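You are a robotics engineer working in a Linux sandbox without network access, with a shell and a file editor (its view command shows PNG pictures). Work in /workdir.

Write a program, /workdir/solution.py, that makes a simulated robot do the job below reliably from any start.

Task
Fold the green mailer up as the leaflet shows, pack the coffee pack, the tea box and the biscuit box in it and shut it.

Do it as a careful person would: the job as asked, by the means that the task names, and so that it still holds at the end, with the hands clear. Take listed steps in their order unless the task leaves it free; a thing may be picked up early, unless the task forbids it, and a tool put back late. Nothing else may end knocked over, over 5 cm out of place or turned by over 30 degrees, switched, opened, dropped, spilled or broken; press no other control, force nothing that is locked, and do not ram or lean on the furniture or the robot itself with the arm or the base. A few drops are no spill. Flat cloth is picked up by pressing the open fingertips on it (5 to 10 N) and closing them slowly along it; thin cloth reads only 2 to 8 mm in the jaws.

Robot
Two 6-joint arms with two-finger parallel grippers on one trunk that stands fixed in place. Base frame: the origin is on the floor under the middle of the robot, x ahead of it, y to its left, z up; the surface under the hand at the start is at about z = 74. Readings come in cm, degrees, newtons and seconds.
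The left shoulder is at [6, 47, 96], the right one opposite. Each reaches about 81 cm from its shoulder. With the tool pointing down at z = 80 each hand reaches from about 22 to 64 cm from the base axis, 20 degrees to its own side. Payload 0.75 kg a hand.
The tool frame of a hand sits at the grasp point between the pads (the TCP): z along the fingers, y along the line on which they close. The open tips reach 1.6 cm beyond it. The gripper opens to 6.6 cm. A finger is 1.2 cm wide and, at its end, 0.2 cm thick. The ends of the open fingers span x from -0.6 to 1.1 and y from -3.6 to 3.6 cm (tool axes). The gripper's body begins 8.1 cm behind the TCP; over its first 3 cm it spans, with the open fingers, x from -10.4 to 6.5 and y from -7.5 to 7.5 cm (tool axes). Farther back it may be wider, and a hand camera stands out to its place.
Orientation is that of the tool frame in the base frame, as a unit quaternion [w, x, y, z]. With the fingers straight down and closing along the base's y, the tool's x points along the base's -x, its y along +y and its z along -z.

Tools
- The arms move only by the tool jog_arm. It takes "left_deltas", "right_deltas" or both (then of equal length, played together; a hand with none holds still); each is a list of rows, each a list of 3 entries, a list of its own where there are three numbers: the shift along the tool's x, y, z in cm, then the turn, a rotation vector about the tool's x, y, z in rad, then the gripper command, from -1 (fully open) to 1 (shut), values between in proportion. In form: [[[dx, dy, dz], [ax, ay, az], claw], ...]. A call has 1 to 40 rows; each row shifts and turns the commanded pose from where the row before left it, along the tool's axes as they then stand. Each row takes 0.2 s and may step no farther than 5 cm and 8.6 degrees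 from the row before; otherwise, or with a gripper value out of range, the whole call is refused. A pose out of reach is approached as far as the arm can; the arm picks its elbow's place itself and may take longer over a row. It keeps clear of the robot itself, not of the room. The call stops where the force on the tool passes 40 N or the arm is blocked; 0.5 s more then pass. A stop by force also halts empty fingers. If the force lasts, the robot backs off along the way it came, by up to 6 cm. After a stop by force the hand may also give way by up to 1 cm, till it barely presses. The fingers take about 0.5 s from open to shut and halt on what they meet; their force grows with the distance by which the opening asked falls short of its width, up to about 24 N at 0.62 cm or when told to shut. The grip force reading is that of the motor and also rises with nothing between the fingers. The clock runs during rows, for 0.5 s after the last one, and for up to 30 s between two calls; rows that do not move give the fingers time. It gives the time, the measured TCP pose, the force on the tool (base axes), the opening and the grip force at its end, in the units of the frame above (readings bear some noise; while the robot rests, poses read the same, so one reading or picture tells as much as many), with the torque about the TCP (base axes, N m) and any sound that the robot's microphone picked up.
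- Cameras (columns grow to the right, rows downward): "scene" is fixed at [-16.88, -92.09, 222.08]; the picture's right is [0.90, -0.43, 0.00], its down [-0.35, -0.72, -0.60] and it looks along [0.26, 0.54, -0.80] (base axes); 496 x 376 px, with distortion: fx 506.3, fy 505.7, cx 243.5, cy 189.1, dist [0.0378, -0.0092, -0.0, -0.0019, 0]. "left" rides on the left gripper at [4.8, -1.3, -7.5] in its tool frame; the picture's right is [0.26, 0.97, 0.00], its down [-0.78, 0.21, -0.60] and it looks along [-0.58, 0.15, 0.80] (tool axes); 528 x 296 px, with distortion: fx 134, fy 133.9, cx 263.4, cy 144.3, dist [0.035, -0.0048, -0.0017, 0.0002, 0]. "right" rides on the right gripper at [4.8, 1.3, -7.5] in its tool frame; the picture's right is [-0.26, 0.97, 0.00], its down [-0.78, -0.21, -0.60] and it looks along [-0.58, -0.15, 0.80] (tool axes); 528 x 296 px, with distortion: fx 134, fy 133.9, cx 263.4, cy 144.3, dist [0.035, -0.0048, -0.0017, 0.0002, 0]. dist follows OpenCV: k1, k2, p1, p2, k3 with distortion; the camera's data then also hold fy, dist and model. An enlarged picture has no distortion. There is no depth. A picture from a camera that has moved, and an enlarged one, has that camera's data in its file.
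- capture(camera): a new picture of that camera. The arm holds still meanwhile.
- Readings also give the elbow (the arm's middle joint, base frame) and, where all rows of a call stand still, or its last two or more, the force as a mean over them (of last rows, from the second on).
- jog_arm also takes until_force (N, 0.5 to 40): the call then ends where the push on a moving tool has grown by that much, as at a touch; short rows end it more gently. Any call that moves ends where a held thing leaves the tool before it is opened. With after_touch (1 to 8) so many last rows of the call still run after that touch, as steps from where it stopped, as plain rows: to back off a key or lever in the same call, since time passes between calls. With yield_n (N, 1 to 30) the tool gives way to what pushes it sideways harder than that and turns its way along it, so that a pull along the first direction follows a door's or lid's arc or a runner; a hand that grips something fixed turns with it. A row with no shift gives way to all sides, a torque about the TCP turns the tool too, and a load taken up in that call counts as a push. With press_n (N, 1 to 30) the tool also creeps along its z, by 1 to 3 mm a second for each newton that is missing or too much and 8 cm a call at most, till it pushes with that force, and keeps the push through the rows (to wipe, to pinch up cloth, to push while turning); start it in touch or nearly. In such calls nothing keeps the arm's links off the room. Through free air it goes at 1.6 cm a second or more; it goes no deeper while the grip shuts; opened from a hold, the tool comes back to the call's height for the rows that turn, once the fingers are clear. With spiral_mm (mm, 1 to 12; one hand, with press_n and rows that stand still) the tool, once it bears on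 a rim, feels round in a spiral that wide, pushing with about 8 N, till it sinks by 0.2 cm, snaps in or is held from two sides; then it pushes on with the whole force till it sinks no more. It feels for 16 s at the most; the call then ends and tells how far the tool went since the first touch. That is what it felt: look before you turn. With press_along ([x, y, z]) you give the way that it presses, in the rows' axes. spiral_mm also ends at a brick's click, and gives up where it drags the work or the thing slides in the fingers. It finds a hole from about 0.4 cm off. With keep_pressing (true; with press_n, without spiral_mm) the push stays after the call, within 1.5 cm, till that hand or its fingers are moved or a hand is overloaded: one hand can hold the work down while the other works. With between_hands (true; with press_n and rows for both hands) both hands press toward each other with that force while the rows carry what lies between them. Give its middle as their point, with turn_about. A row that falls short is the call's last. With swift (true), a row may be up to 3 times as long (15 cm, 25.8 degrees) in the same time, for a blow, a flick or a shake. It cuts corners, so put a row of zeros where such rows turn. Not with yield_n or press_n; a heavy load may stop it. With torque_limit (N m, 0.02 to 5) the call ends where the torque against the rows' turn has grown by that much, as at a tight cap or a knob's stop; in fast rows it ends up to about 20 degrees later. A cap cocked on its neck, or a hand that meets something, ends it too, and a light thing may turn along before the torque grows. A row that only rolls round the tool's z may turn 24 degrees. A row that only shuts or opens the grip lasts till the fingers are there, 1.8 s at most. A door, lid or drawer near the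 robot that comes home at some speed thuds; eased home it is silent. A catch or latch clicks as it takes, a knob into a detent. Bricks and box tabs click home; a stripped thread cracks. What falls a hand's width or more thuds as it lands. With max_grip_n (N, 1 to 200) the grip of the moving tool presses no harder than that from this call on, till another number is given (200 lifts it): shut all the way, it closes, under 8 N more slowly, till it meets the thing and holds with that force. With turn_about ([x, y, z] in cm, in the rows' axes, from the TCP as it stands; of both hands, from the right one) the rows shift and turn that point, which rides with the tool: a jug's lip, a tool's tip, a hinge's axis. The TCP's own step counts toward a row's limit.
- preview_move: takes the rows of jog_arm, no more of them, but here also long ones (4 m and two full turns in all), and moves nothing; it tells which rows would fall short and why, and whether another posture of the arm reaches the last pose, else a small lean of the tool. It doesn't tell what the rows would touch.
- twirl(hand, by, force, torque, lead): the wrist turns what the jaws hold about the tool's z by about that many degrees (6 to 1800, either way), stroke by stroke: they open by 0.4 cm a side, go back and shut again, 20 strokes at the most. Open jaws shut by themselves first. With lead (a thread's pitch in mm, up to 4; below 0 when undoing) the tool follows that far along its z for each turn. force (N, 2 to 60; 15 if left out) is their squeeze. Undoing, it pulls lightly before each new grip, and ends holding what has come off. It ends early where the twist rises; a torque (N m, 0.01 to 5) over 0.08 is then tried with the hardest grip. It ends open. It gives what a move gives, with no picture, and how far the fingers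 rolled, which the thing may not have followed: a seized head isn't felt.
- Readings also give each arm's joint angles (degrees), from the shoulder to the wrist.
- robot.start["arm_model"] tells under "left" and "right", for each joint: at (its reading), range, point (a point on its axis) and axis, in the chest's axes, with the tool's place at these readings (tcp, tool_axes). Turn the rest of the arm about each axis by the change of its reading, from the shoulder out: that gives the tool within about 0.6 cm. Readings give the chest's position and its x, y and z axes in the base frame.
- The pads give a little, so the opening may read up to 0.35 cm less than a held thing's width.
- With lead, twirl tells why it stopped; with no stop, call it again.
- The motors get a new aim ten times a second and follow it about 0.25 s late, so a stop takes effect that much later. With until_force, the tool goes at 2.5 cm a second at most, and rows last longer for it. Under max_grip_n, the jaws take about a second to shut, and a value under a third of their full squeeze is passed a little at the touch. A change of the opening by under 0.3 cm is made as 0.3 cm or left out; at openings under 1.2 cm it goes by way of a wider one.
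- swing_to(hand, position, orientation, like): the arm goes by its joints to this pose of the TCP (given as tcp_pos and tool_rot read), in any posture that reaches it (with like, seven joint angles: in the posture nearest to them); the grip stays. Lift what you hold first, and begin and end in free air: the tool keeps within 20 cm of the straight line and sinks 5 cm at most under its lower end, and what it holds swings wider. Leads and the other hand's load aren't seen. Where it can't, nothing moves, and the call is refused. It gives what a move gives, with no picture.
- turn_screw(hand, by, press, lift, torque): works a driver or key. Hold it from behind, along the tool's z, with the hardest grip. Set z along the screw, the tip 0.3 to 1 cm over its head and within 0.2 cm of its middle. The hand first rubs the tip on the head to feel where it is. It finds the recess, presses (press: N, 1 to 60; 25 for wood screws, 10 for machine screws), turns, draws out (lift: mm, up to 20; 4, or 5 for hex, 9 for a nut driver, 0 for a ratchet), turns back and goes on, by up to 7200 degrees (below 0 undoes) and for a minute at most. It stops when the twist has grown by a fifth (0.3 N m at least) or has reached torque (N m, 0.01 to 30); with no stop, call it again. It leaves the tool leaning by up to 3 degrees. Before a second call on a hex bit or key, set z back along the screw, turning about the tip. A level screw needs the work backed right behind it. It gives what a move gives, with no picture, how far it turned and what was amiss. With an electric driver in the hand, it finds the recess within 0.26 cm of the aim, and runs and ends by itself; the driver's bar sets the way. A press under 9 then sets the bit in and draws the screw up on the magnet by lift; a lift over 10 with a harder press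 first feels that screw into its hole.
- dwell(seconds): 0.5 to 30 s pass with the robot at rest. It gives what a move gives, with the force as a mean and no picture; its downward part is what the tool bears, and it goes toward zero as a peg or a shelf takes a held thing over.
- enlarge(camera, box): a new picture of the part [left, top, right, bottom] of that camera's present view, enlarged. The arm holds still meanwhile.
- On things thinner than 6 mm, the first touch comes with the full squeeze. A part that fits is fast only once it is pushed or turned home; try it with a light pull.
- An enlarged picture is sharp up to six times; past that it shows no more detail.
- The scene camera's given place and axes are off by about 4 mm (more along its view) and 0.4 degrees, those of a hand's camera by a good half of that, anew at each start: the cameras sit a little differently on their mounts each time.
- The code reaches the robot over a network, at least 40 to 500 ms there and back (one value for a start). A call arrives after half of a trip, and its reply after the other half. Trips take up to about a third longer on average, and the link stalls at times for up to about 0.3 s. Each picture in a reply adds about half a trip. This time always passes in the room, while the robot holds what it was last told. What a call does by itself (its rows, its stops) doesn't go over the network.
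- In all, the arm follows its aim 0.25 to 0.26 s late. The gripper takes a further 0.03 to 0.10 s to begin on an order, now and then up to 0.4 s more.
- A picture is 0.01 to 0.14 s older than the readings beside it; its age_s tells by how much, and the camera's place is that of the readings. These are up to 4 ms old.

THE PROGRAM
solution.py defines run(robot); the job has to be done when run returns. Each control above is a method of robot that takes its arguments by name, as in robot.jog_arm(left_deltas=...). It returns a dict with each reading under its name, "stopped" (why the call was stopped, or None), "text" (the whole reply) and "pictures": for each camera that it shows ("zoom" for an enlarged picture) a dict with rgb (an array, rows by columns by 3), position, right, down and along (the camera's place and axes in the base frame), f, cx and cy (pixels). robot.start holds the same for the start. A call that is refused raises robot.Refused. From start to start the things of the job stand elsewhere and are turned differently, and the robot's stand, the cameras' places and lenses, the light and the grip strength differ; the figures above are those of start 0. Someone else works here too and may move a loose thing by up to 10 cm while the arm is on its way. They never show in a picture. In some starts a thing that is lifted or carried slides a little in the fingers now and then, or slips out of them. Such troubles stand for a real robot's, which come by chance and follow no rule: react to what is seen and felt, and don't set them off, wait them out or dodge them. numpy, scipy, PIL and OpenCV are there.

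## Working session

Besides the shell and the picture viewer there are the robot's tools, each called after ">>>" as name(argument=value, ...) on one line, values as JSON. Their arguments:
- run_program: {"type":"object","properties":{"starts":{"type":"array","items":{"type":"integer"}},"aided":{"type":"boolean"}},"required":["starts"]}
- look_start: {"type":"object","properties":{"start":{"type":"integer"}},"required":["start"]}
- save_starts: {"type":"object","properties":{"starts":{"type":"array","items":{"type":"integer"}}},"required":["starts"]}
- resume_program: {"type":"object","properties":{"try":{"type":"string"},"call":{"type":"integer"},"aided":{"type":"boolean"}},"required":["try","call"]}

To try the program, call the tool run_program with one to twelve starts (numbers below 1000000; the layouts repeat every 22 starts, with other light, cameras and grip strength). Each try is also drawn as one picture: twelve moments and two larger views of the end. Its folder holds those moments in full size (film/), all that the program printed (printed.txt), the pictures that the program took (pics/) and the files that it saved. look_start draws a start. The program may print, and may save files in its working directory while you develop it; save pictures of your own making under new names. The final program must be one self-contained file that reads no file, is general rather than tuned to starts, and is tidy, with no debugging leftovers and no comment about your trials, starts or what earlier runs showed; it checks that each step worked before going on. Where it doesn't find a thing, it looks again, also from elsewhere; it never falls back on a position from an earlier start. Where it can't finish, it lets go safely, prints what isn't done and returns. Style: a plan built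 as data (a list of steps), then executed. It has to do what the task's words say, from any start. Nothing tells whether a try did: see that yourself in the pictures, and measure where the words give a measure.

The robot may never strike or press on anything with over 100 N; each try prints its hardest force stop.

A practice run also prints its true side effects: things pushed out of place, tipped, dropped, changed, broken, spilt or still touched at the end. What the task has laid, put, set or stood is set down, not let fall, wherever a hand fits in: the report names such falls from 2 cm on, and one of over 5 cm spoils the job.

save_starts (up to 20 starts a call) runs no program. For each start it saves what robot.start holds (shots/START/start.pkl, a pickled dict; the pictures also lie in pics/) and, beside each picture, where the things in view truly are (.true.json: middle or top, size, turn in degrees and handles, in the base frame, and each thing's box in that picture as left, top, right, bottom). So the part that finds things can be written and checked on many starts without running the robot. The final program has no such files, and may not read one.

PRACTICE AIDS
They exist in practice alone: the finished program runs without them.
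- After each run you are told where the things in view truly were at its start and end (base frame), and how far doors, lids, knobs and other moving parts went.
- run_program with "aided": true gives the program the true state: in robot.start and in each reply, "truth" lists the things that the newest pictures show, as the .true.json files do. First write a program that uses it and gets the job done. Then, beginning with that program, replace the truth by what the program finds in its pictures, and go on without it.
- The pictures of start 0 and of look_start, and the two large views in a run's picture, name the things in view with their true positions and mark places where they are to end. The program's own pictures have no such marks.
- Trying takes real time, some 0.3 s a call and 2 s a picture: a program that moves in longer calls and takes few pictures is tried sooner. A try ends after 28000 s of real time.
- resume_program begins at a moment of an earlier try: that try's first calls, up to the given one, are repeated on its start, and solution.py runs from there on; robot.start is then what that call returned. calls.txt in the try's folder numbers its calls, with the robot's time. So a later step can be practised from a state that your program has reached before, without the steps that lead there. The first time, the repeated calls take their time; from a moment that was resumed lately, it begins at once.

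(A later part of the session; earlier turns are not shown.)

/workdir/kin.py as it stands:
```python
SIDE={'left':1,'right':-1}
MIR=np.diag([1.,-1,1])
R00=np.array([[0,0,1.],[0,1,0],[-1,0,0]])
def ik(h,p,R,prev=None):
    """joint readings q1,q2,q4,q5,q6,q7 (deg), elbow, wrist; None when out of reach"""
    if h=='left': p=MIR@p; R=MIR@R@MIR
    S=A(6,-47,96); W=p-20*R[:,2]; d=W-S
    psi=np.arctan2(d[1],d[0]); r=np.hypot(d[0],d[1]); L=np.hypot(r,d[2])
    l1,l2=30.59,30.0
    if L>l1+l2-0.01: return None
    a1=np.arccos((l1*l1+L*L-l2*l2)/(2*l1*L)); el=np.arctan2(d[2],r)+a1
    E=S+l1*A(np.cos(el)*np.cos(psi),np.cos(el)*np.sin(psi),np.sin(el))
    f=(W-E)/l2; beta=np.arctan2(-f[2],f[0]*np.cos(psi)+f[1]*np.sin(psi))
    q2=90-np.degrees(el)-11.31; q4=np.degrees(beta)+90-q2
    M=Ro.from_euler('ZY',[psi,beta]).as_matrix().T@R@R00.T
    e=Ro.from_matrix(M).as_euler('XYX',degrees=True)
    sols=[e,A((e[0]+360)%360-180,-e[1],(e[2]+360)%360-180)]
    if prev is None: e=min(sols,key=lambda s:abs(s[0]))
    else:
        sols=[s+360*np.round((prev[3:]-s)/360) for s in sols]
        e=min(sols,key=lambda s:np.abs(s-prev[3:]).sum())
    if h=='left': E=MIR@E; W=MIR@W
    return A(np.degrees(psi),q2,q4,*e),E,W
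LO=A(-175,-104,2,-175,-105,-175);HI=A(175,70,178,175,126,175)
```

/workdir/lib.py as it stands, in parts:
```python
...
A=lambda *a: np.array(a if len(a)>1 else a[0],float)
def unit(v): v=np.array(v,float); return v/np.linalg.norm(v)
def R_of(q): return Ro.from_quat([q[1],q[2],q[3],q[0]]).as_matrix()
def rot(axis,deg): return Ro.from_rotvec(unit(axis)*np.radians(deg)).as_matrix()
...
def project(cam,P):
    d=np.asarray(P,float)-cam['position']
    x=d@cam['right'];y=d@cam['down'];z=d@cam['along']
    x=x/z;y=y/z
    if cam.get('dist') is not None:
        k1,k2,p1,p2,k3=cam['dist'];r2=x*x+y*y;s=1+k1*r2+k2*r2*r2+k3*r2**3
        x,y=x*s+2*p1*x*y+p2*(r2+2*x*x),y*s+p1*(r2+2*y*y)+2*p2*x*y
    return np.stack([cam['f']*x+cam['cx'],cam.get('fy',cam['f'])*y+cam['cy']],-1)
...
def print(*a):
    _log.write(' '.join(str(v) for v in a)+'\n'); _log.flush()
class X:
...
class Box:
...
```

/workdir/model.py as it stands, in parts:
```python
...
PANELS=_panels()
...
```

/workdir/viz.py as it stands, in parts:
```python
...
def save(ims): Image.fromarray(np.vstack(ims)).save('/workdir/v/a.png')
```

View /workdir/v/m.png

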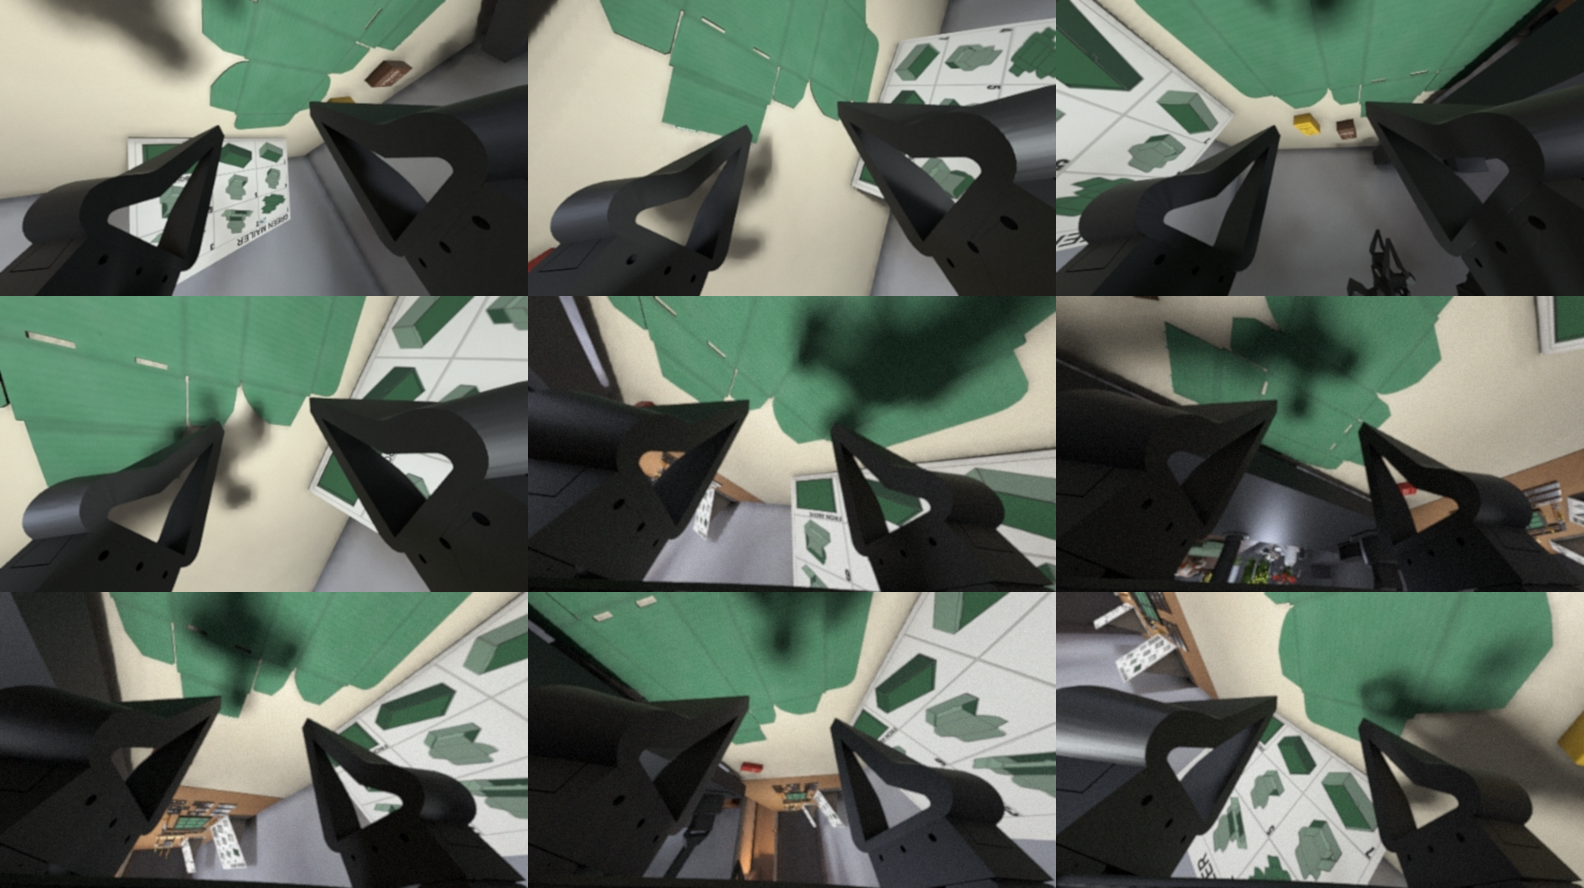

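```bash
cd /workdir && cat > cal1.py <<'EOF'
exec(open('viz.py').read())
from scipy.optimize import least_squares
from scipy.ndimage import map_coordinates
def outline_pts(d=0.5):
    P=[];N=[]
    polys={n:np.array(v[3],np.float32) for n,v in PANELS.items()}
    for n,po in polys.items():
        for a,b in zip(po,np.roll(po,-1,0)):
            L=np.linalg.norm(b-a)
            if L<0.3: continue
            t=(b-a)/L; nn=A(t[1],-t[0])
            if cv2.pointPolygonTest(po,tuple(map(float,(a+b)/2+nn*0.05)),False)>0: nn=-nn
            k=max(1,int(L/d))
            for s in (np.arange(k)+.5)/k:
                p=a+(b-a)*s
                if any(cv2.pointPolygonTest(q,tuple(map(float,p+nn*e)),False)>=0 for q in polys.values() for e in (0.1,0.5,0.9)): continue
                P.append([*p,0.15]);N.append([*nn,0])
    return np.array(P),np.array(N)
def greenness(rgb):
    f=rgb.astype(np.float32); return (f[...,1]-np.maximum(f[...,0],f[...,2]))/(f[...,1]+12)
def match(cam,P,N,rng):
    d=P-cam['position']; z=d@cam['along']
    ok=(z>1)&(np.hypot(d@cam['right'],d@cam['down'])<2.2*z)
    P=P[ok];N=N[ok];idx=np.where(ok)[0]
    q=project(cam,P); T=np.cross(N,[0,0,1]); t=project(cam,P+0.05*T)-q; t/=np.linalg.norm(t,axis=1)[:,None]
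    n=np.stack([t[:,1],-t[:,0]],1); n*=np.sign(((project(cam,P+0.05*N)-q)*n).sum(1))[:,None]
    s=np.arange(-rng-3,rng+3.01,0.5); X=q[:,None]+s[None,:,None]*n[:,None]
    f=cam['rgb'].astype(np.float32)
    C=np.stack([map_coordinates(f[...,c],[X[...,1],X[...,0]],order=1,cval=0) for c in range(3)],-1)
    g=greenness(C); out=[]
    for i in range(len(q)):
        m=g[i]>0.11
        c=np.where(m[:-1]&~m[1:])[0]; c=c[(c>=6)&(c<len(s)-7)]
        c=[k for k in c if m[k-5:k].all() and not m[k+2:k+7].any() and C[i,k+6].sum()>1.25*C[i,k-5].sum()]
        if not c: continue
        k=min(c,key=lambda k:abs(s[k])); a=C[i,k-5];b=C[i,k+6]; w=(C[i,k-5:k+7]-a)@(b-a)/((b-a)@(b-a))
        e=s[k+6]-0.5*(np.clip(w,0,1).sum()-0.5)
        out.append((idx[i],*(q[i]+e*n[i]),*n[i]))
    return np.array(out).reshape(-1,5)
def moved(cam,x):
    R=Ro.from_rotvec(x[3:6]).as_matrix(); c=dict(cam); c['position']=cam['position']+x[:3]
    for k in ('right','down','along'): c[k]=R@cam[k]
    return c
if __name__=='__main__':
    S,T=pickle.load(open('runs/011_start5/cal.pkl','rb'))
    B=Box(T['green mailer']['centre'],-80.3)
    P,N=outline_pts(); P=P@B.R.T+B.c; N=N@B.R.T
    res=[];ims=[]
    for h,cam,r in S:
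        x=np.zeros(6)
        for rng in (16,12,8,5,3,2):
            M=match(moved(cam,x),P,N,rng)
            if len(M)<8: break
            I=M[:,0].astype(int)
            f=lambda x: np.r_[((project(moved(cam,x),P[I])-M[:,1:3])*M[:,3:]).sum(1),x[:3]/2,x[3:]/0.1]
            o=least_squares(f,x,loss='soft_l1' if rng>6 else 'cauchy',f_scale=0.7); x=o.x
        c=moved(cam,x); p=A(r[h+'_tcp_pos']);R=R_of(r[h+'_tool_rot'])
        dp=c['position']+Ro.from_rotvec(x[3:]).apply(p-cam['position'])-p
        print(h[0],len(M),'rms %.2f'%np.sqrt(np.mean(o.fun[:-6]**2)),'dcam',x[:3],'dtcp',dp,'rot',np.degrees(x[3:]).round(1),'tool',np.degrees(R.T@x[3:]).round(1),np.round(r[h+'_joint angles']))
        res.append((h,cam,r,M,x))
        im=cam['rgb'].copy()
        for q in M[:,1:3]: cv2.circle(im,(int(q[0]),int(q[1])),1,(255,0,0))
        ims.append(im)
    pickle.dump((res,P),open('v/cal1.pkl','wb'))
    Image.fromarray(np.vstack([np.hstack(ims[i:i+3]) for i in (0,3,22)])).save('v/m.png')
EOF
python3 cal1.py
```

```text
r 164 rms 0.28 dcam [-0.24  0.67 -0.43] dtcp [-0.33  0.64 -0.6 ] rot [-2.7 -0.8  1.6] tool [ 1.5  1.6 -2.3] [ 44.  19.   0. 102.  29.  28. -18.]
r 142 rms 0.35 dcam [-0.57  0.77 -0.72] dtcp [-0.66  0.68 -0.79] rot [-2.   0.1  2.7] tool [ 2.5  0.3 -2.2] [ 31.  12.   0. 124.  73.  31.  15.]
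r 139 rms 0.24 dcam [-0.47  0.59 -0.66] dtcp [-0.57  0.46 -1.05] rot [-2.7 -1.3  1.2] tool [-0.2  2.7 -1.8] [ 46.  37.   0.  73.  37.  45. -74.]
r 87 rms 0.33 dcam [-0.52  0.56 -0.98] dtcp [-0.31  0.31 -0.85] rot [-2.5 -1.3  1.5] tool [ 0.9 -1.9 -2.4] [44. 30.  0. 91. 17. 32. 86.]
r 110 rms 0.38 dcam [-0.15  0.5  -0.83] dtcp [ 0.17  0.08 -0.58] rot [-3.2 -2.6 -0.1] tool [ 3.6 -1.9 -0.1] [50. 54.  0. 46.  0. 77. 39.]
r 215 rms 0.40 dcam [-0.01  0.71 -0.33] dtcp [-0.15  0.52 -0.59] rot [-2.9 -0.7  2.1] tool [ 1.1  2.6 -2.2] [ 31.  20.   0. 113.  24.  40. -53.]
r 175 rms 0.48 dcam [-0.03  0.52 -0.51] dtcp [ 0.14  0.23 -0.58] rot [-2.9 -2.   1. ] tool [ 3.2  1.3 -1.3] [50. 28.  0. 90.  7. 56. -6.]
r 139 rms 0.36 dcam [-0.05  0.52 -0.56] dtcp [ 0.23  0.21 -0.58] rot [-2.8 -2.5  0.6] tool [ 3.6  1.  -0.8] [58. 36.  0. 73.  4. 67. -0.]
r 92 rms 0.54 dcam [ 0.16  0.04 -0.5 ] dtcp [ 0.42 -0.19 -0.28] rot [-2.4 -1.1  1.6] tool [ 1.  -2.3 -1.7] [ 45.   9.   0. 116.   0.  51.  88.]
r 123 rms 0.30 dcam [-0.1   0.48 -0.62] dtcp [ 0.17  0.51 -0.3 ] rot [-1.4 -2.3  1.4] tool [-0.5 -1.8 -2.4] [ 67.  25.   0. 106. -37.  29. 127.]
r 183 rms 0.23 dcam [-0.43  0.52 -0.41] dtcp [-0.04  0.2  -0.74] rot [-2.6 -2.7 -0.5] tool [0.2 3.8 0.2] [ 55.  48.   0.  43.   3.  84. -78.]
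r 176 rms 0.34 dcam [ 0.13  0.48 -0.4 ] dtcp [ 0.28  0.25 -0.46] rot [-2.7 -2.   0.9] tool [ 2.9  1.3 -1.5] [ 53.  12.   0. 100.   3.  56.  -8.]
r 50 rms 0.26 dcam [-0.04  0.35 -0.88] dtcp [ 0.32  0.04 -0.54] rot [-3.  -2.4  1.1] tool [ 1.9 -3.3 -1.3] [ 54.  19.   0. 104.  -0.  55.  76.]
r 184 rms 0.36 dcam [-0.68  1.02 -0.38] dtcp [-1.03  0.93 -0.82] rot [-2.9  0.   2.3] tool [-2.4  2.4 -1.4] [  23.   32.    0.   95.   62.   51. -123.]
r 64 rms 0.35 dcam [ 0.12 -0.44 -0.87] dtcp [ 0.25 -0.42 -0.82] rot [-0.5 -0.4  1.5] tool [ 0.1 -0.1 -1.6] [ 37.  13.   0. 107.   5.  42.  88.]
r 109 rms 0.34 dcam [-0.45  0.49 -0.88] dtcp [-0.16  0.19 -0.68] rot [-2.5 -1.7  1.1] tool [-0.2 -2.4 -2.2] [ 46.  24.   0.  90.   4.  41. 109.]
r 185 rms 0.43 dcam [-0.02  0.59 -0.48] dtcp [ 0.03  0.28 -0.71] rot [-3.1 -1.5  1.3] tool [ 2.3  2.5 -1.3] [ 43.  24.   0.  96.  16.  56. -32.]
r 173 rms 0.32 dcam [-0.17  0.74 -0.35] dtcp [-0.05  0.37 -0.67] rot [-3.4 -1.6  0.6] tool [ 1.9  3.2 -0.8] [ 40.  27.   0.  81.  14.  64. -47.]
r 141 rms 0.24 dcam [-0.32  0.5  -0.91] dtcp [-0.02  0.17 -0.66] rot [-2.9 -2.   0.8] tool [ 0.7 -3.  -1.9] [50. 19.  0. 93.  4. 48. 92.]
r 139 rms 0.24 dcam [ 0.04  0.46 -0.64] dtcp [ 0.27  0.27 -0.55] rot [-2.3 -2.4  1. ] tool [ 3.1 -0.  -1.5] [61. 35.  0. 84. -2. 52. 16.]
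r 136 rms 0.20 dcam [0.05 0.93 0.04] dtcp [ 0.08  0.58 -0.25] rot [-3.5 -1.2  1.1] tool [ 1.2  3.2 -1.8] [ 37.  37.   0.  80.   3.  51. -51.]
r 197 rms 0.35 dcam [-0.11  0.56 -0.39] dtcp [-0.36  0.39 -0.76] rot [-2.9 -0.2  2. ] tool [-0.1  3.1 -1.6] [ 28.   9.   0. 118.  40.  49. -74.]
l 116 rms 0.22 dcam [-0.15  0.18  0.01] dtcp [-0.04 -0.09  0.34] rot [-2.4 -1.5 -0.5] tool [ 0.2 -2.6  1.2] [ 40.  42.   0.  71.  22.  60. -26.]
l 147 rms 0.28 dcam [-0.08 -0.22  0.2 ] dtcp [-0.13 -0.41  0.31] rot [-2.2 -0.3 -1.3] tool [-2.  -0.7  1.3] [  46.   30.    0.   73.    3.   77. -108.]
l 145 rms 0.24 dcam [-0.23  0.21  0.09] dtcp [-0.39 -0.19  0.31] rot [-2.4 -0.1 -1.8] tool [ 0.9 -2.6  1.4] [ 61.  42.   0.  54.  -6.  75. -11.]
l 124 rms 0.20 dcam [0.01 0.08 0.18] dtcp [ 0.03 -0.11  0.44] rot [-2.  -1.2 -0.8] tool [-1.5 -1.7  1.1] [ 35.  30.   0.  75.  16.  64. -78.]
l 98 rms 0.34 dcam [-0.29  0.3  -0.07] dtcp [0.01 0.25 0.25] rot [-0.9 -2.6  0.5] tool [ 0.7 -2.4  1.3] [ 25.  35.   0.  88.  50.  48. -14.]
l 131 rms 0.24 dcam [-0.15  0.19  0.02] dtcp [-0.08 -0.1   0.35] rot [-2.4 -1.3 -0.6] tool [ 0.4 -2.6  1.1] [ 47.  34.   0.  77.  18.  57. -22.]
l 149 rms 0.34 dcam [-0.37 -0.19  0.2 ] dtcp [-0.35 -0.5   0.35] rot [-1.9 -0.5 -1. ] tool [ 1.  -1.7  0.9] [ 51.  18.   0. 105.  -2.  52.   6.]
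l 182 rms 0.21 dcam [-0.62 -0.05  0.35] dtcp [-0.44 -0.42  0.36] rot [-2.  -1.  -1.4] tool [2.2 0.2 1.4] [50. 31.  0. 68.  2. 72. 76.]
l 176 rms 0.25 dcam [-0.7  -0.02  0.37] dtcp [-0.59 -0.39  0.32] rot [-1.8 -0.3 -1.7] tool [1.8 1.1 1.3] [ 65.  34.   0.  63.  -8.  70. 102.]
l 74 rms 0.10 dcam [-0.64 -0.1   0.19] dtcp [-0.59 -0.33  0.31] rot [-0.8 -0.9 -1.3] tool [ 1.6 -0.2  0.7] [ 50.  32.   0.  79. -25.  31.  77.]
l 100 rms 0.25 dcam [-0.42  0.26  0.16] dtcp [-0.55  0.03  0.43] rot [-1.5 -1.  -1.6] tool [ 0.3 -2.2  0.8] [ 49.  30.   0.  84. -18.  30.  -7.]
l 127 rms 0.33 dcam [-0.44 -0.26  0.35] dtcp [-0.36 -0.57  0.43] rot [-1.7 -0.7 -0.9] tool [ 1.3 -1.3  0.9] [ 43.  12.   0. 111.   0.  56.  22.]
l 129 rms 0.21 dcam [-0.46 -0.13  0.39] dtcp [-0.22 -0.4   0.43] rot [-1.5 -1.5 -0.9] tool [ 2.  -0.2  1.1] [29. 21.  0. 83.  8. 67. 62.]
l 144 rms 0.22 dcam [-0.77  0.15  0.22] dtcp [-0.75 -0.17  0.26] rot [-1.3 -0.3 -1.5] tool [1.7 0.7 0.8] [ 66.  29.   0.  96. -36.  26. 114.]
l 115 rms 0.22 dcam [-0.06  0.13  0.32] dtcp [-0.01 -0.03  0.51] rot [-2.  -1.3 -0.5] tool [-2.1 -0.7  1. ] [  43.   39.    0.   71.   19.   55. -103.]
l 160 rms 0.22 dcam [-0.31  0.11  0.23] dtcp [0.04 0.01 0.41] rot [-0.9 -2.3  0.5] tool [ 1.6 -1.7  1.1] [25. 23.  0. 96. 46. 57. 20.]
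l 134 rms 0.17 dcam [0.03 0.03 0.08] dtcp [ 0.06 -0.17  0.35] rot [-2.2 -1.  -0.5] tool [-1.5 -1.8  0.7] [ 49.  28.   0.  93.  16.  45. -73.]
l 114 rms 0.29 dcam [-0.08 -0.22  0.13] dtcp [-0.16 -0.42  0.27] rot [-2.1  0.1 -1.1] tool [-1.8 -1.1  1.1] [ 55.  27.   0.  94.   0.  59. -96.]
l 150 rms 0.23 dcam [-0.35 -0.11  0.23] dtcp [-0.22 -0.27  0.49] rot [-1.4 -1.6 -0.2] tool [ 1.3 -1.6  0.7] [ 53.  10.   0. 108.  15.  31.  33.]
l 131 rms 0.17 dcam [ 0.04  0.41 -0.02] dtcp [0.22 0.39 0.06] rot [-0.6 -2.   0.8] tool [-2.1  0.   0.9] [  22.   18.    0.  115.   61.   51. -127.]
l 130 rms 0.28 dcam [ 0.01 -0.1   0.44] dtcp [ 0.03 -0.22  0.52] rot [-1.2 -0.9 -0.9] tool [-1.5  0.   0.8] [  39.   24.    0.   98.    7.   39. -123.]
l 166 rms 0.30 dcam [-0.56 -0.12  0.3 ] dtcp [-0.41 -0.31  0.49] rot [-1.1 -1.5 -0.6] tool [ 1.7 -0.8  0.7] [ 47.  -3.   0. 124.   2.  28.  64.]
```

```bash
cd /workdir && python3 -c "
import pickle,pprint
s=pickle.load(open('shots/5/start.pkl','rb'))
pprint.pprint(s['arm_model'],width=200,compact=True)
"
cat > cal2.py <<'EOF'
exec(open('cal1.py').read().split("if __name__")[0])
res,P=pickle.load(open('v/cal1.pkl','rb'))
def joints(h,p,R):
    q,E,W=ik(h,p,R,None if QQ is None else QQ); S=A(6,47*SIDE[h],96)
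    f=unit(W-E); y=unit(np.cross([0,0,1],W-S)); a6=unit(np.cross(f,R[:,2]))*np.sign(q[4])
    return [(S,A(0,0,1)),(S,y),(E,y),(W,f),(W,a6),(W,R[:,2])],E,W
def design(h,r):
    global QQ
    p=A(r[h+'_tcp_pos']);R=R_of(r[h+'_tool_rot']); j=r[h+'_joint angles']; QQ=A(j[0],j[1],*j[3:])
    J,E,W=joints(h,p,R); S=J[0][0]
    masses=[((S+E)/2,0.8,1),((E+W)/2,0.7,2),(W+8*R[:,2]-1*R[:,0],0.9,5)]
    cols={}
    tw=lambda c,a: np.r_[np.cross(a,p-c),a]*np.pi/180
    for i,(c,a) in enumerate(J):
        cols['q%d'%i]=tw(c,a)
        tau=sum(np.cross(m-c,[0,0,-9.81*w])@a/100 for m,w,l in masses if l>=i)
        if i in (1,2,3,4): cols['s%d'%i]=tw(c,a)*tau
    for k,n in enumerate('xyz'):
        cols['cr'+n]=tw(p+R@A(4.8,0,-7.5),R[:,k]); cols['ct'+n]=np.r_[R[:,k],0,0,0]
        cols['br'+n]=tw(S,np.eye(3)[k]); cols['bt'+n]=np.r_[np.eye(3)[k],0,0,0]
    return p,cols
def fit(h,names,pri,verbose=False):
    D=[(design(h,r),cam,M) for hh,cam,r,M,x in res if hh==h]
    def f(t,each=False):
        o=[]
        for (p,cols),cam,M in D:
            d=sum(cols[n]*v for n,v in zip(names,t))
            x=np.r_[d[:3]+Ro.from_rotvec(d[3:]).apply(cam['position']-p)-(cam['position']-p),d[3:]]
            o.append(((project(moved(cam,x),P[M[:,0].astype(int)])-M[:,1:3])*M[:,3:]).sum(1))
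        return o if each else np.r_[np.concatenate(o),t/A([pri.get(n[:2],pri.get(n[0])) for n in names])*1.0]
    o=least_squares(f,np.zeros(len(names)),loss='soft_l1',f_scale=1.0)
    e=f(o.x,True)
    print(h,'rms %.2f'%np.sqrt(np.mean(np.concatenate(e)**2)),' '.join(f'{n}={v:.2f}' for n,v in zip(names,o.x)))
    if verbose: print(np.array([np.sqrt(np.mean(v**2)) for v in e]))
pri={'q':3,'s':1,'cr':0.3,'ct':0.2,'br':1,'bt':0.5}
Q=['q%d'%i for i in range(6)];Sg=['s1','s2','s3','s4'];CR=['crx','cry','crz'];CT=['ctx','cty','ctz'];BR=['brx','bry'];BT=['btx','bty','btz']
if __name__=='__main__':
  for h in ('right','left'):
    fit(h,Q,pri); fit(h,Q+CR+CT,pri,1); fit(h,Q+Sg+CR+CT,pri); fit(h,Q+CR+CT+BR+BT,pri); fit(h,Q+Sg+CR+CT+BR+BT,pri,1)
EOF
python3 cal2.py
```

```text
{'left': {'at': [27.03, -1.08, 0.0, 92.16, 0.02, 89.55, 26.92],
          'axis': [[0.0, 0.0, -1.0], [0.4544, 0.8908, 0.0], [0.0, 0.0, 0.0], [0.4544, 0.8908, 0.0], [-0.8906, 0.4543, 0.0188], [0.4544, 0.8908, -0.0003], [0.0099, -0.0047, 0.9999]],
          'point': [[6.0, 47.0, -4.8], [6.0, 47.0, 0.0], [6.0, 47.0, 0.0], [10.8, 44.55, 30.11], [28.61, 35.46, 29.73], [37.52, 30.92, 29.54], [37.42, 30.97, 19.07]],
          'range': [[-175.0, 175.0], [-104.0, 70.0], [0.0, 0.0], [2.0, 178.0], [-175.0, 175.0], [-105.0, 126.0], [-175.0, 175.0]],
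          'slides': [False, False, False, False, False, False, False],
          'tcp': [37.33, 31.01, 9.57],
          'tool_axes': [[-1.0, 0.001, 0.0091], [0.001, 1.0, 0.0047], [-0.0091, 0.0047, -0.9999]]},
 'right': {'at': [54.28, 28.34, 0.0, 58.24, 0.13, 94.26, 54.1],
           'axis': [[0.0, 0.0, 1.0], [-0.8119, 0.5838, 0.0], [0.0, 0.0, 0.0], [-0.8119, 0.5838, 0.0], [0.5827, 0.8105, 0.0596], [-0.812, 0.5837, 0.0023], [-0.0105, -0.0107, -0.9999]],
           'point': [[6.0, -47.0, -4.81], [6.0, -47.0, 0.0], [6.0, -47.0, 0.0], [17.37, -31.18, 23.58], [29.03, -14.97, 24.77], [34.86, -6.87, 25.37], [34.75, -6.98, 14.89]],
           'range': [[-175.0, 175.0], [-104.0, 70.0], [0.0, 0.0], [2.0, 178.0], [-175.0, 175.0], [-105.0, 126.0], [-175.0, 175.0]],
           'slides': [False, False, False, False, False, False, False],
           'tcp': [34.65, -7.08, 5.39],
           'tool_axes': [[-1.0, -0.0025, 0.0097], [-0.0026, 0.9999, -0.0106], [-0.0097, -0.0107, -0.9999]]}}
right rms 1.11 q0=0.96 q1=1.27 q2=-1.20 q3=-3.51 q4=0.70 q5=1.58
right rms 0.64 q0=1.11 q1=0.78 q2=-0.82 q3=-3.52 q4=0.62 q5=1.70 crx=0.32 cry=0.28 crz=0.00 ctx=-0.28 cty=0.05 ctz=0.25
[0.63 0.54 0.89 0.75 0.59 0.62 0.55 0.42 1.24 0.77 0.35 0.48 0.4  0.7  0.94 0.64 0.49 0.44 0.53 0.53 1.01 0.44]
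right rms 0.61 q0=1.14 q1=0.50 q2=-1.15 q3=-3.55 q4=0.46 q5=1.70 s1=0.01 s2=0.17 s3=-0.08 s4=-0.19 crx=0.32 cry=0.34 crz=0.01 ctx=-0.31 cty=0.05 ctz=0.30
right rms 0.48 q0=0.97 q1=0.73 q2=-0.37 q3=-3.35 q4=0.55 q5=1.49 crx=0.01 cry=0.07 crz=0.03 ctx=-0.21 cty=-0.07 ctz=0.15 brx=-0.29 bry=-0.60 btx=-0.08 bty=0.40 btz=-0.04
right rms 0.46 q0=0.98 q1=0.22 q2=-0.51 q3=-3.37 q4=0.46 q5=1.48 s1=0.01 s2=0.14 s3=0.03 s4=-0.11 crx=0.04 cry=0.07 crz=0.02 ctx=-0.21 cty=-0.06 ctz=0.20 brx=-0.35 bry=-0.44 btx=-0.01 bty=0.45 btz=-0.06
[0.35 0.38 0.28 0.49 0.65 0.59 0.52 0.59 0.65 0.51 0.33 0.42 0.3  0.46 0.63 0.41 0.44 0.41 0.31 0.35 0.53 0.37]
left rms 0.73 q0=-0.04 q1=-1.11 q2=1.44 q3=-1.23 q4=-2.15 q5=1.69
left rms 0.51 q0=-0.08 q1=-0.44 q2=0.74 q3=-1.17 q4=-1.87 q5=1.71 crx=0.07 cry=-0.45 crz=0.01 ctx=0.26 cty=0.01 ctz=-0.25
[0.51 0.55 0.34 0.27 0.68 0.36 0.62 0.39 0.45 0.57 0.55 0.51 0.72 0.59 0.4  0.3  0.41 0.83 0.71 0.35 0.51 0.46]
left rms 0.46 q0=-0.08 q1=-1.27 q2=0.92 q3=-1.16 q4=-2.01 q5=1.69 s1=0.06 s2=0.06 s3=0.26 s4=0.12 crx=0.08 cry=-0.38 crz=0.01 ctx=0.20 cty=0.02 ctz=-0.09
left rms 0.33 q0=0.30 q1=0.35 q2=0.07 q3=-1.06 q4=-1.71 q5=1.93 crx=0.14 cry=-0.30 crz=0.01 ctx=0.18 cty=0.04 ctz=-0.29 brx=-0.35 bry=-0.24 btx=-0.53 bty=-0.03 btz=-0.08
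left rms 0.33 q0=0.29 q1=-0.47 q2=0.33 q3=-1.06 q4=-1.73 q5=1.92 s1=0.03 s2=0.03 s3=-0.00 s4=-0.05 crx=0.14 cry=-0.30 crz=0.01 ctx=0.17 cty=0.04 ctz=-0.28 brx=-0.18 bry=-0.08 btx=-0.43 bty=-0.12 btz=-0.20
[0.26 0.34 0.3  0.34 0.46 0.29 0.4  0.25 0.29 0.11 0.45 0.41 0.36 0.31 0.29 0.27 0.33 0.33 0.36 0.24 0.32 0.31]
```

```bash
cd /workdir && cat > fr1.py <<'EOF'
exec(open('viz.py').read())
rec=pickle.load(open('runs/011_start5/rec.pkl','rb'))
for h in ('right','left'):
    prev=None
    for r,cmd,W in rec:
        if h not in W: continue
        j=r[h+'_joint angles']; q=A(j[0],j[1],*j[3:])
        qd=ik(h,*cmd[h],q)[0]
        if prev is not None: print(h[0],'q',q.round(0),'dq',(qd-prev).round(0),'err',(q-qd).round(2))
        prev=qd
print(rec[3][0])
EOF
python3 fr1.py
```

```text
r q [ 44.  19. 102.  29.  28. -18.] dq [ 29.  51. -14.  28. -68. -32.] err [-0.1  -0.82  0.86  0.48  0.28 -0.34]
r q [ 31.  12. 124.  73.  31.  15.] dq [-13.  -9.  24.  45.   3.  32.] err [ 0.1   1.17 -0.68  0.05  0.32 -0.25]
r q [ 46.  37.  73.  37.  45. -74.] dq [ 16.  27. -51. -37.  14. -89.] err [-0.22 -0.32 -0.14  0.    0.47  0.32]
r q [44. 30. 91. 17. 32. 86.] dq [ -2.  -9.  17. -21. -13. 162.] err [ 0.06  1.51  0.15  0.66  0.1  -0.93]
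r q [50. 54. 46.  0. 77. 39.] dq [  6.  25. -44. -16.  45. -48.] err [-0.22 -0.25 -0.23  0.28  0.18 -0.05]
r q [ 31.  20. 113.  24.  40. -53.] dq [-19. -35.  67.  23. -38. -92.] err [ 0.26  1.52 -0.93  0.12  0.48  0.05]
r q [50. 28. 90.  7. 56. -6.] dq [ 20.  10. -24. -17.  16.  47.] err [-0.17 -0.7   0.27  0.17  0.19 -0.1 ]
r q [58. 36. 73.  4. 67. -0.] dq [  7.   8. -17.  -3.  11.   6.] err [-0.27 -0.25 -0.03  0.09  0.2  -0.45]
r q [ 45.   9. 116.   0.  51.  88.] dq [-13. -29.  44.  -4. -16.  88.] err [ 0.26  1.13 -0.73  0.34  0.46 -0.51]
r q [ 67.  25. 106. -37.  29. 127.] dq [ 22.  18. -11. -37. -22.  39.] err [-0.06 -0.75  0.4  -0.29  0.48  0.29]
r q [ 55.  48.  43.   3.  84. -78.] dq [ -11.   23.  -63.   40.   55. -205.] err [-0.14 -0.35 -0.01  0.02  0.15  0.19]
r q [ 53.  12. 100.   3.  56.  -8.] dq [ -2. -38.  58.   0. -28.  71.] err [ 0.05  0.99 -0.27  0.02  0.13 -0.4 ]
r q [ 54.  19. 104.  -0.  55.  76.] dq [ 1.  9.  4. -3. -1. 84.] err [ 0.27 -0.92 -0.25 -0.5  -0.04  0.03]
r q [  23.   32.   95.   62.   51. -123.] dq [ -31.   14.  -10.   62.   -4. -200.] err [ 0.14 -0.75  0.4   0.3  -0.14  0.38]
r q [ 37.  13. 107.   5.  42.  88.] dq [ 14. -21.  12. -58.  -9. 212.] err [-0.33  0.79  0.45  0.68 -0.16 -0.7 ]
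r q [ 46.  24.  90.   4.  41. 109.] dq [  9.  13. -17.  -0.  -2.  22.] err [-0.35 -0.88  0.6   0.27  0.26 -1.02]
r q [ 43.  24.  96.  16.  56. -32.] dq [  -3.   -3.    7.   13.   15. -142.] err [-0.28  1.31 -0.56 -0.12  0.35  0.03]
r q [ 40.  27.  81.  14.  64. -47.] dq [ -3.   6. -15.  -2.   8. -14.] err [-0.13 -0.59  0.21  0.22  0.29 -0.22]
r q [50. 19. 93.  4. 48. 92.] dq [ 10. -10.  12. -10. -16. 140.] err [-0.36  1.26  0.14  0.51  0.02 -0.92]
r q [61. 35. 84. -2. 52. 16.] dq [ 11.  18. -10.  -6.   4. -77.] err [-0.23 -0.72  0.46 -0.25  0.1   0.18]
r q [ 37.  37.  80.   3.  51. -51.] dq [-25.   2.  -4.   4.  -1. -68.] err [ 0.05 -0.79  0.48  0.23  0.02  0.12]
r q [ 28.   9. 118.  40.  49. -74.] dq [ -8. -30.  39.  37.  -3. -22.] err [-0.17  1.19 -0.56  0.14  0.2  -0.69]
r q [ 35. -10. 114.   1.  77.  34.] dq [  7. -19.  -5. -40.  29. 109.] err [-0.41  0.74  0.57  0.6  -0.51 -1.01]
r q [ 14. -30. 115.   1.  96.  13.] dq [-21. -20.   1.   0.  19. -21.] err [-1.14  0.36  0.58  0.6  -0.34 -1.44]
l q [ 40.  42.  71.  22.  60. -26.] dq [ 25.  72. -43.  23. -36. -42.] err [-0.06  0.02 -0.43 -0.58  0.15  0.56]
l q [  46.   30.   73.    3.   77. -108.] dq [  7. -14.   2. -20.  17. -82.] err [-0.19  2.04 -0.49 -0.23  0.15  0.13]
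l q [ 61.  42.  54.  -6.  75. -11.] dq [ 15.  14. -19.  -9.  -2.  98.] err [-0.1   0.21 -0.23 -0.62  0.32 -0.16]
l q [ 35.  30.  75.  16.  64. -78.] dq [-27. -13.  21.  22. -11. -67.] err [ 0.05  1.77 -0.22 -0.14 -0.37  0.08]
l q [ 25.  35.  88.  50.  48. -14.] dq [-10.   7.  13.  34. -16.  64.] err [ 0.08 -0.28 -0.76 -0.38  0.39 -0.08]
l q [ 47.  34.  77.  18.  57. -22.] dq [ 22.  -4. -11. -32.   9.  -8.] err [-0.15  2.16 -0.73 -0.43  0.42  0.38]
l q [ 51.  18. 105.  -2.  52.   6.] dq [  4. -15.  28. -20.  -5.  28.] err [-0.17  1.84 -0.86 -0.22  0.21  0.1 ]
l q [50. 31. 68.  2. 72. 76.] dq [ -1.  14. -37.   4.  20.  71.] err [-0.01 -0.15 -0.05 -0.29  0.03 -0.3 ]
l q [ 65.  34.  63.  -8.  70. 102.] dq [ 15.   4.  -5. -11.  -2.  25.] err [-0.06 -0.04  0.25 -0.33 -0.14  0.16]
l q [ 50.  32.  79. -25.  31.  77.] dq [-16.  -4.  17. -17. -40. -24.] err [ 0.04  1.82 -0.48 -0.35  0.63  0.49]
l q [ 49.  30.  84. -18.  30.  -7.] dq [ -1.  -3.   5.   6.  -0. -84.] err [-0.03  2.35 -0.82 -0.    0.09 -0.11]
l q [ 43.  12. 111.   0.  56.  22.] dq [ -6. -17.  27.  19.  27.  29.] err [-0.05  1.33 -0.2  -0.24 -0.49 -0.17]
l q [29. 21. 83.  8. 67. 62.] dq [-14.  11. -28.   8.  10.  40.] err [ 0.05 -0.2   0.07  0.06  0.16 -0.36]
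l q [ 66.  29.  96. -36.  26. 114.] dq [ 38.   8.  12. -44. -41.  52.] err [-0.15 -0.09  0.21 -0.64  0.62  0.2 ]
l q [  43.   39.   71.   19.   55. -103.] dq [ -24.    9.  -24.   56.   30. -217.] err [ 0.16 -0.08  0.02 -0.55  0.06  0.31]
l q [25. 23. 96. 46. 57. 20.] dq [-18. -17.  25.  26.   2. 123.] err [ 0.05  1.86 -0.58 -0.31  0.55 -0.33]
l q [ 49.  28.  93.  16.  45. -73.] dq [ 25.   7.  -3. -29. -12. -93.] err [-0.24 -0.33 -0.53 -0.54  0.26  0.47]
l q [ 55.  27.  94.   0.  59. -96.] dq [  6.  -4.   1. -16.  14. -23.] err [-0.1   1.96 -0.69 -0.61  0.15  0.37]
l q [ 53.  10. 108.  15.  31.  33.] dq [ -2. -16.  14.  14. -28. 130.] err [-0.15  1.66 -0.26 -0.27  0.22 -0.41]
l q [  22.   18.  115.   61.   51. -127.] dq [ -31.   10.    6.   46.   20. -160.] err [ 0.01 -0.5   0.06 -0.09 -0.2   0.09]
l q [  39.   24.   98.    7.   39. -123.] dq [ 17.   6. -17. -54. -12.   4.] err [-0.31 -0.61  0.57 -0.42  0.09 -0.1 ]
l q [ 47.  -3. 124.   2.  28.  64.] dq [  8. -28.  26.  -5. -10. 187.] err [-0.12  0.84  0.16 -0.46 -0.73 -0.11]
l q [ 35. -10. 114.   0.  77.  36.] dq [-12.  -7. -10.  -2.  49. -28.] err [ 0.09  0.74  0.57  0.2  -0.61  0.29]
l q [ 14. -30. 116.   0.  95.  14.] dq [-21. -20.   1.   0.  19. -21.] err [-0.34  0.26  0.78  0.3  -0.64 -0.24]
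{'stopped': None, 'time': 16.4, 'left_tcp_pos': [25.13, 41.96, 107.81], 'left_tool_rot': [0.001, 0.001, 1.0, -0.002], 'left_ft_force': [2.6, -1.0, -0.1], 'left_mean force': [2.79, -1.1, 0.51], 'left_torque': [0.02, -0.11, 0.04], 'left_grip_width': 6.61, 'left_gripper_force': 0.1, 'left_joint angles': [14.6, -30.5, 0.0, 114.9, 0.2, 95.5, 14.5], 'left_elbow': [-3.8, 49.51, 124.93], 'right_tcp_pos': [41.43, 2.39, 90.47], 'right_tool_rot': [-0.259, 0.722, -0.607, -0.21], 'right_ft_force': [-6.4, -6.5, -0.6], 'right_mean force': [-7.02, -7.42, -0.16], 'right_torque': [0.08, -0.07, -0.14], 'right_grip_width': 6.61, 'right_gripper_force': 0.0, 'right_joint angles': [46.3, 37.0, 0.0, 73.2, 36.6, 45.4, -74.2], 'right_elbow': [21.79, -30.49, 116.4], "right joints allow a turn about the tool's z of": [250.0, -100.0], 'chest position': [-0.01, -0.0, 96.0], 'chest axes': [[1.0, 0.0, 0.0], [0.0, 1.0, 0.0], [0.0, 0.0, 1.0]]}
```

```bash
cd /workdir && cat > lay.py <<'EOF'
exec(open('viz.py').read())
import json,glob
ims=[]
for s in range(20):
    st=pickle.load(open(f'shots/{s}/start.pkl','rb'))
    T={}
    for f in glob.glob(f'shots/{s}/**/*.true.json',recursive=True):
        j=json.load(open(f)); j=j if isinstance(j,list) else j.get('things',j)
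        for t in j: T[t['name']]=t
    im=np.full((330,390,3),255,np.uint8); px=lambda P:np.round(np.stack([195-3*np.array(P)[...,1],300-3*np.array(P)[...,0]],-1)).astype(np.int32)
    m=T['green mailer']; B=Box(m['centre'],m['yaw'])
    for n,v in PANELS.items(): cv2.fillPoly(im,[px([B.p(u,w,0) for u,w in v[3]])],(90,190,120))
    C=Box((40,0),-90)
    for n,v in PANELS.items():
        if n in('floor','FW') or n[1:] in('OW','IW','FE'): cv2.polylines(im,[px([C.p(u,w,0) for u,w in v[3]])],True,(0,0,0))
    for n,c in (('coffee pack',(120,70,40)),('tea box',(230,200,0)),('biscuit box',(220,0,0)),('leaflet',(150,150,150))):
        if n not in T: continue
        t=T[n]; R=rot([0,0,1],t['yaw']); cv2.fillPoly(im,[px([A(t['centre'])+R@A(a*t['size'][0]/2,b*t['size'][1]/2,0) for a,b in((1,1),(1,-1),(-1,-1),(-1,1))])],c)
    cv2.line(im,tuple(px([17,-60])),tuple(px([17,60])),(0,0,255)); cv2.putText(im,str(s),(5,60),0,0.7,(0,0,0))
    ims.append(im[30:290]); print(s,st['chest position'],np.array(st['chest axes'])[0],end=' | ')
Image.fromarray(np.vstack([np.hstack(ims[i:i+4]) for i in range(0,20,4)])).save('v/m.png')
EOF
python3 lay.py
```

```text
Traceback (most recent call last):
  File "/workdir/lay.py", line 20, in <module>
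    ims.append(im[30:290]); print(s,st['chest position'],np.array(st['chest axes'])[0],end=' | ')
                            ~~~~~^^^^^^^^^^^^^^^^^^^^^^^^^^^^^^^^^^^^^^^^^^^^^^^^^^^^^^^^^^^^^^^^
TypeError: print() got an unexpected keyword argument 'end'
```

View /workdir/v/m.png

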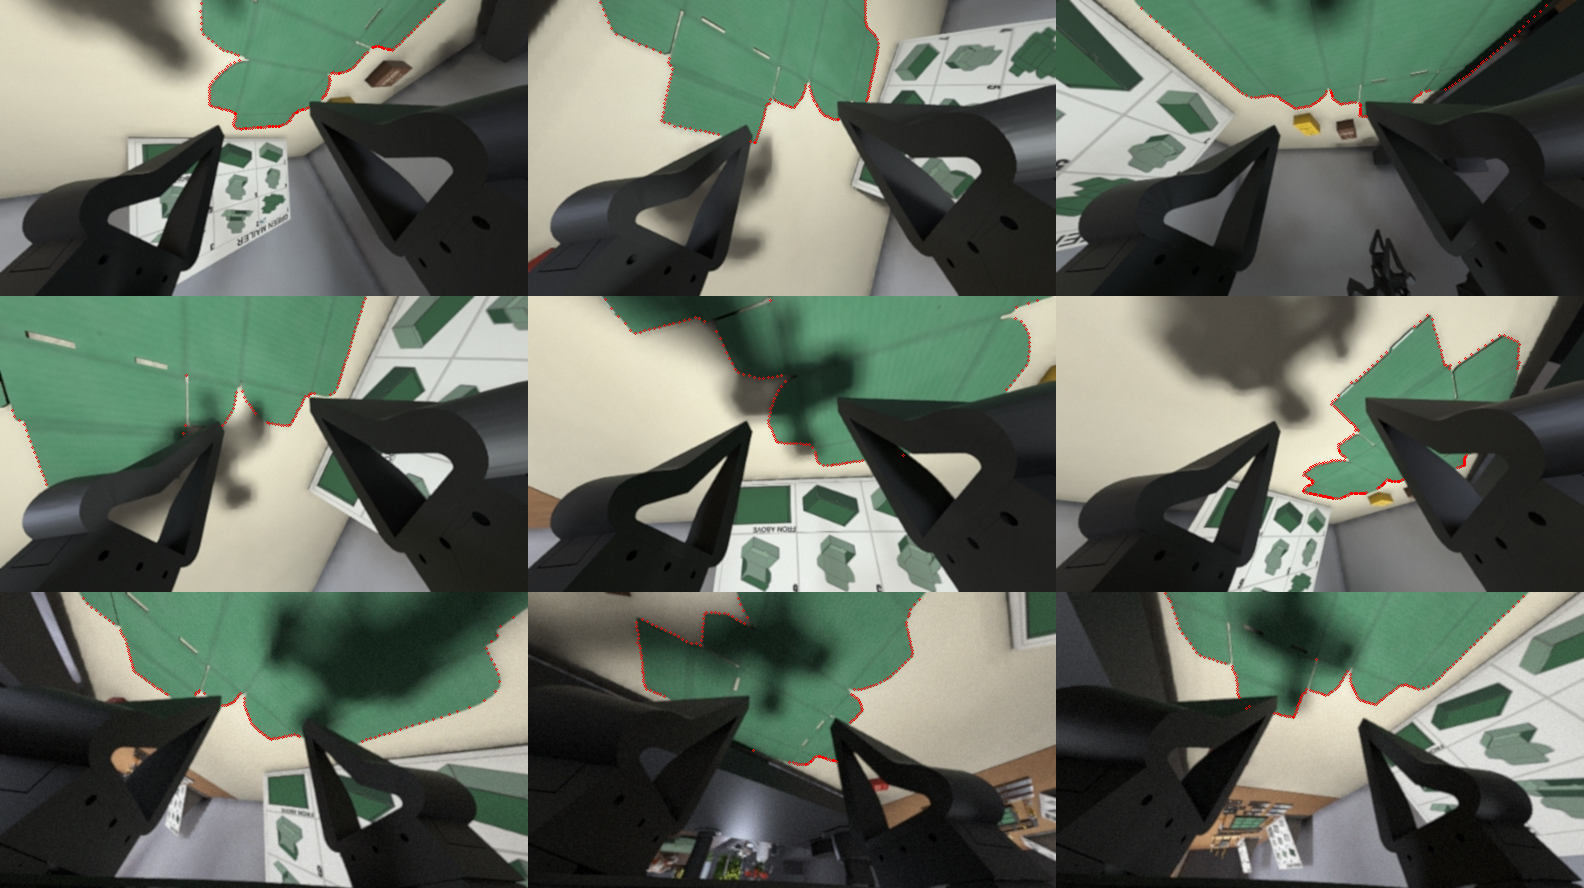

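```bash
cd /workdir && sed -i "s/; print(s,st\['chest position'\].*/; print(s,st['chest position'],st['chest axes'][0]) if s%5==0 else 0/" lay.py && python3 lay.py
```

```text
0 [-0.0, 0.0, 95.98] [1.0, 0.0, 0.0]
5 [-0.01, -0.0, 96.0] [1.0, 0.0, 0.0]
10 [-0.0, 0.01, 96.0] [1.0, 0.0, 0.0]
15 [-0.0, 0.0, 96.0] [1.0, 0.0004, 0.0]
```

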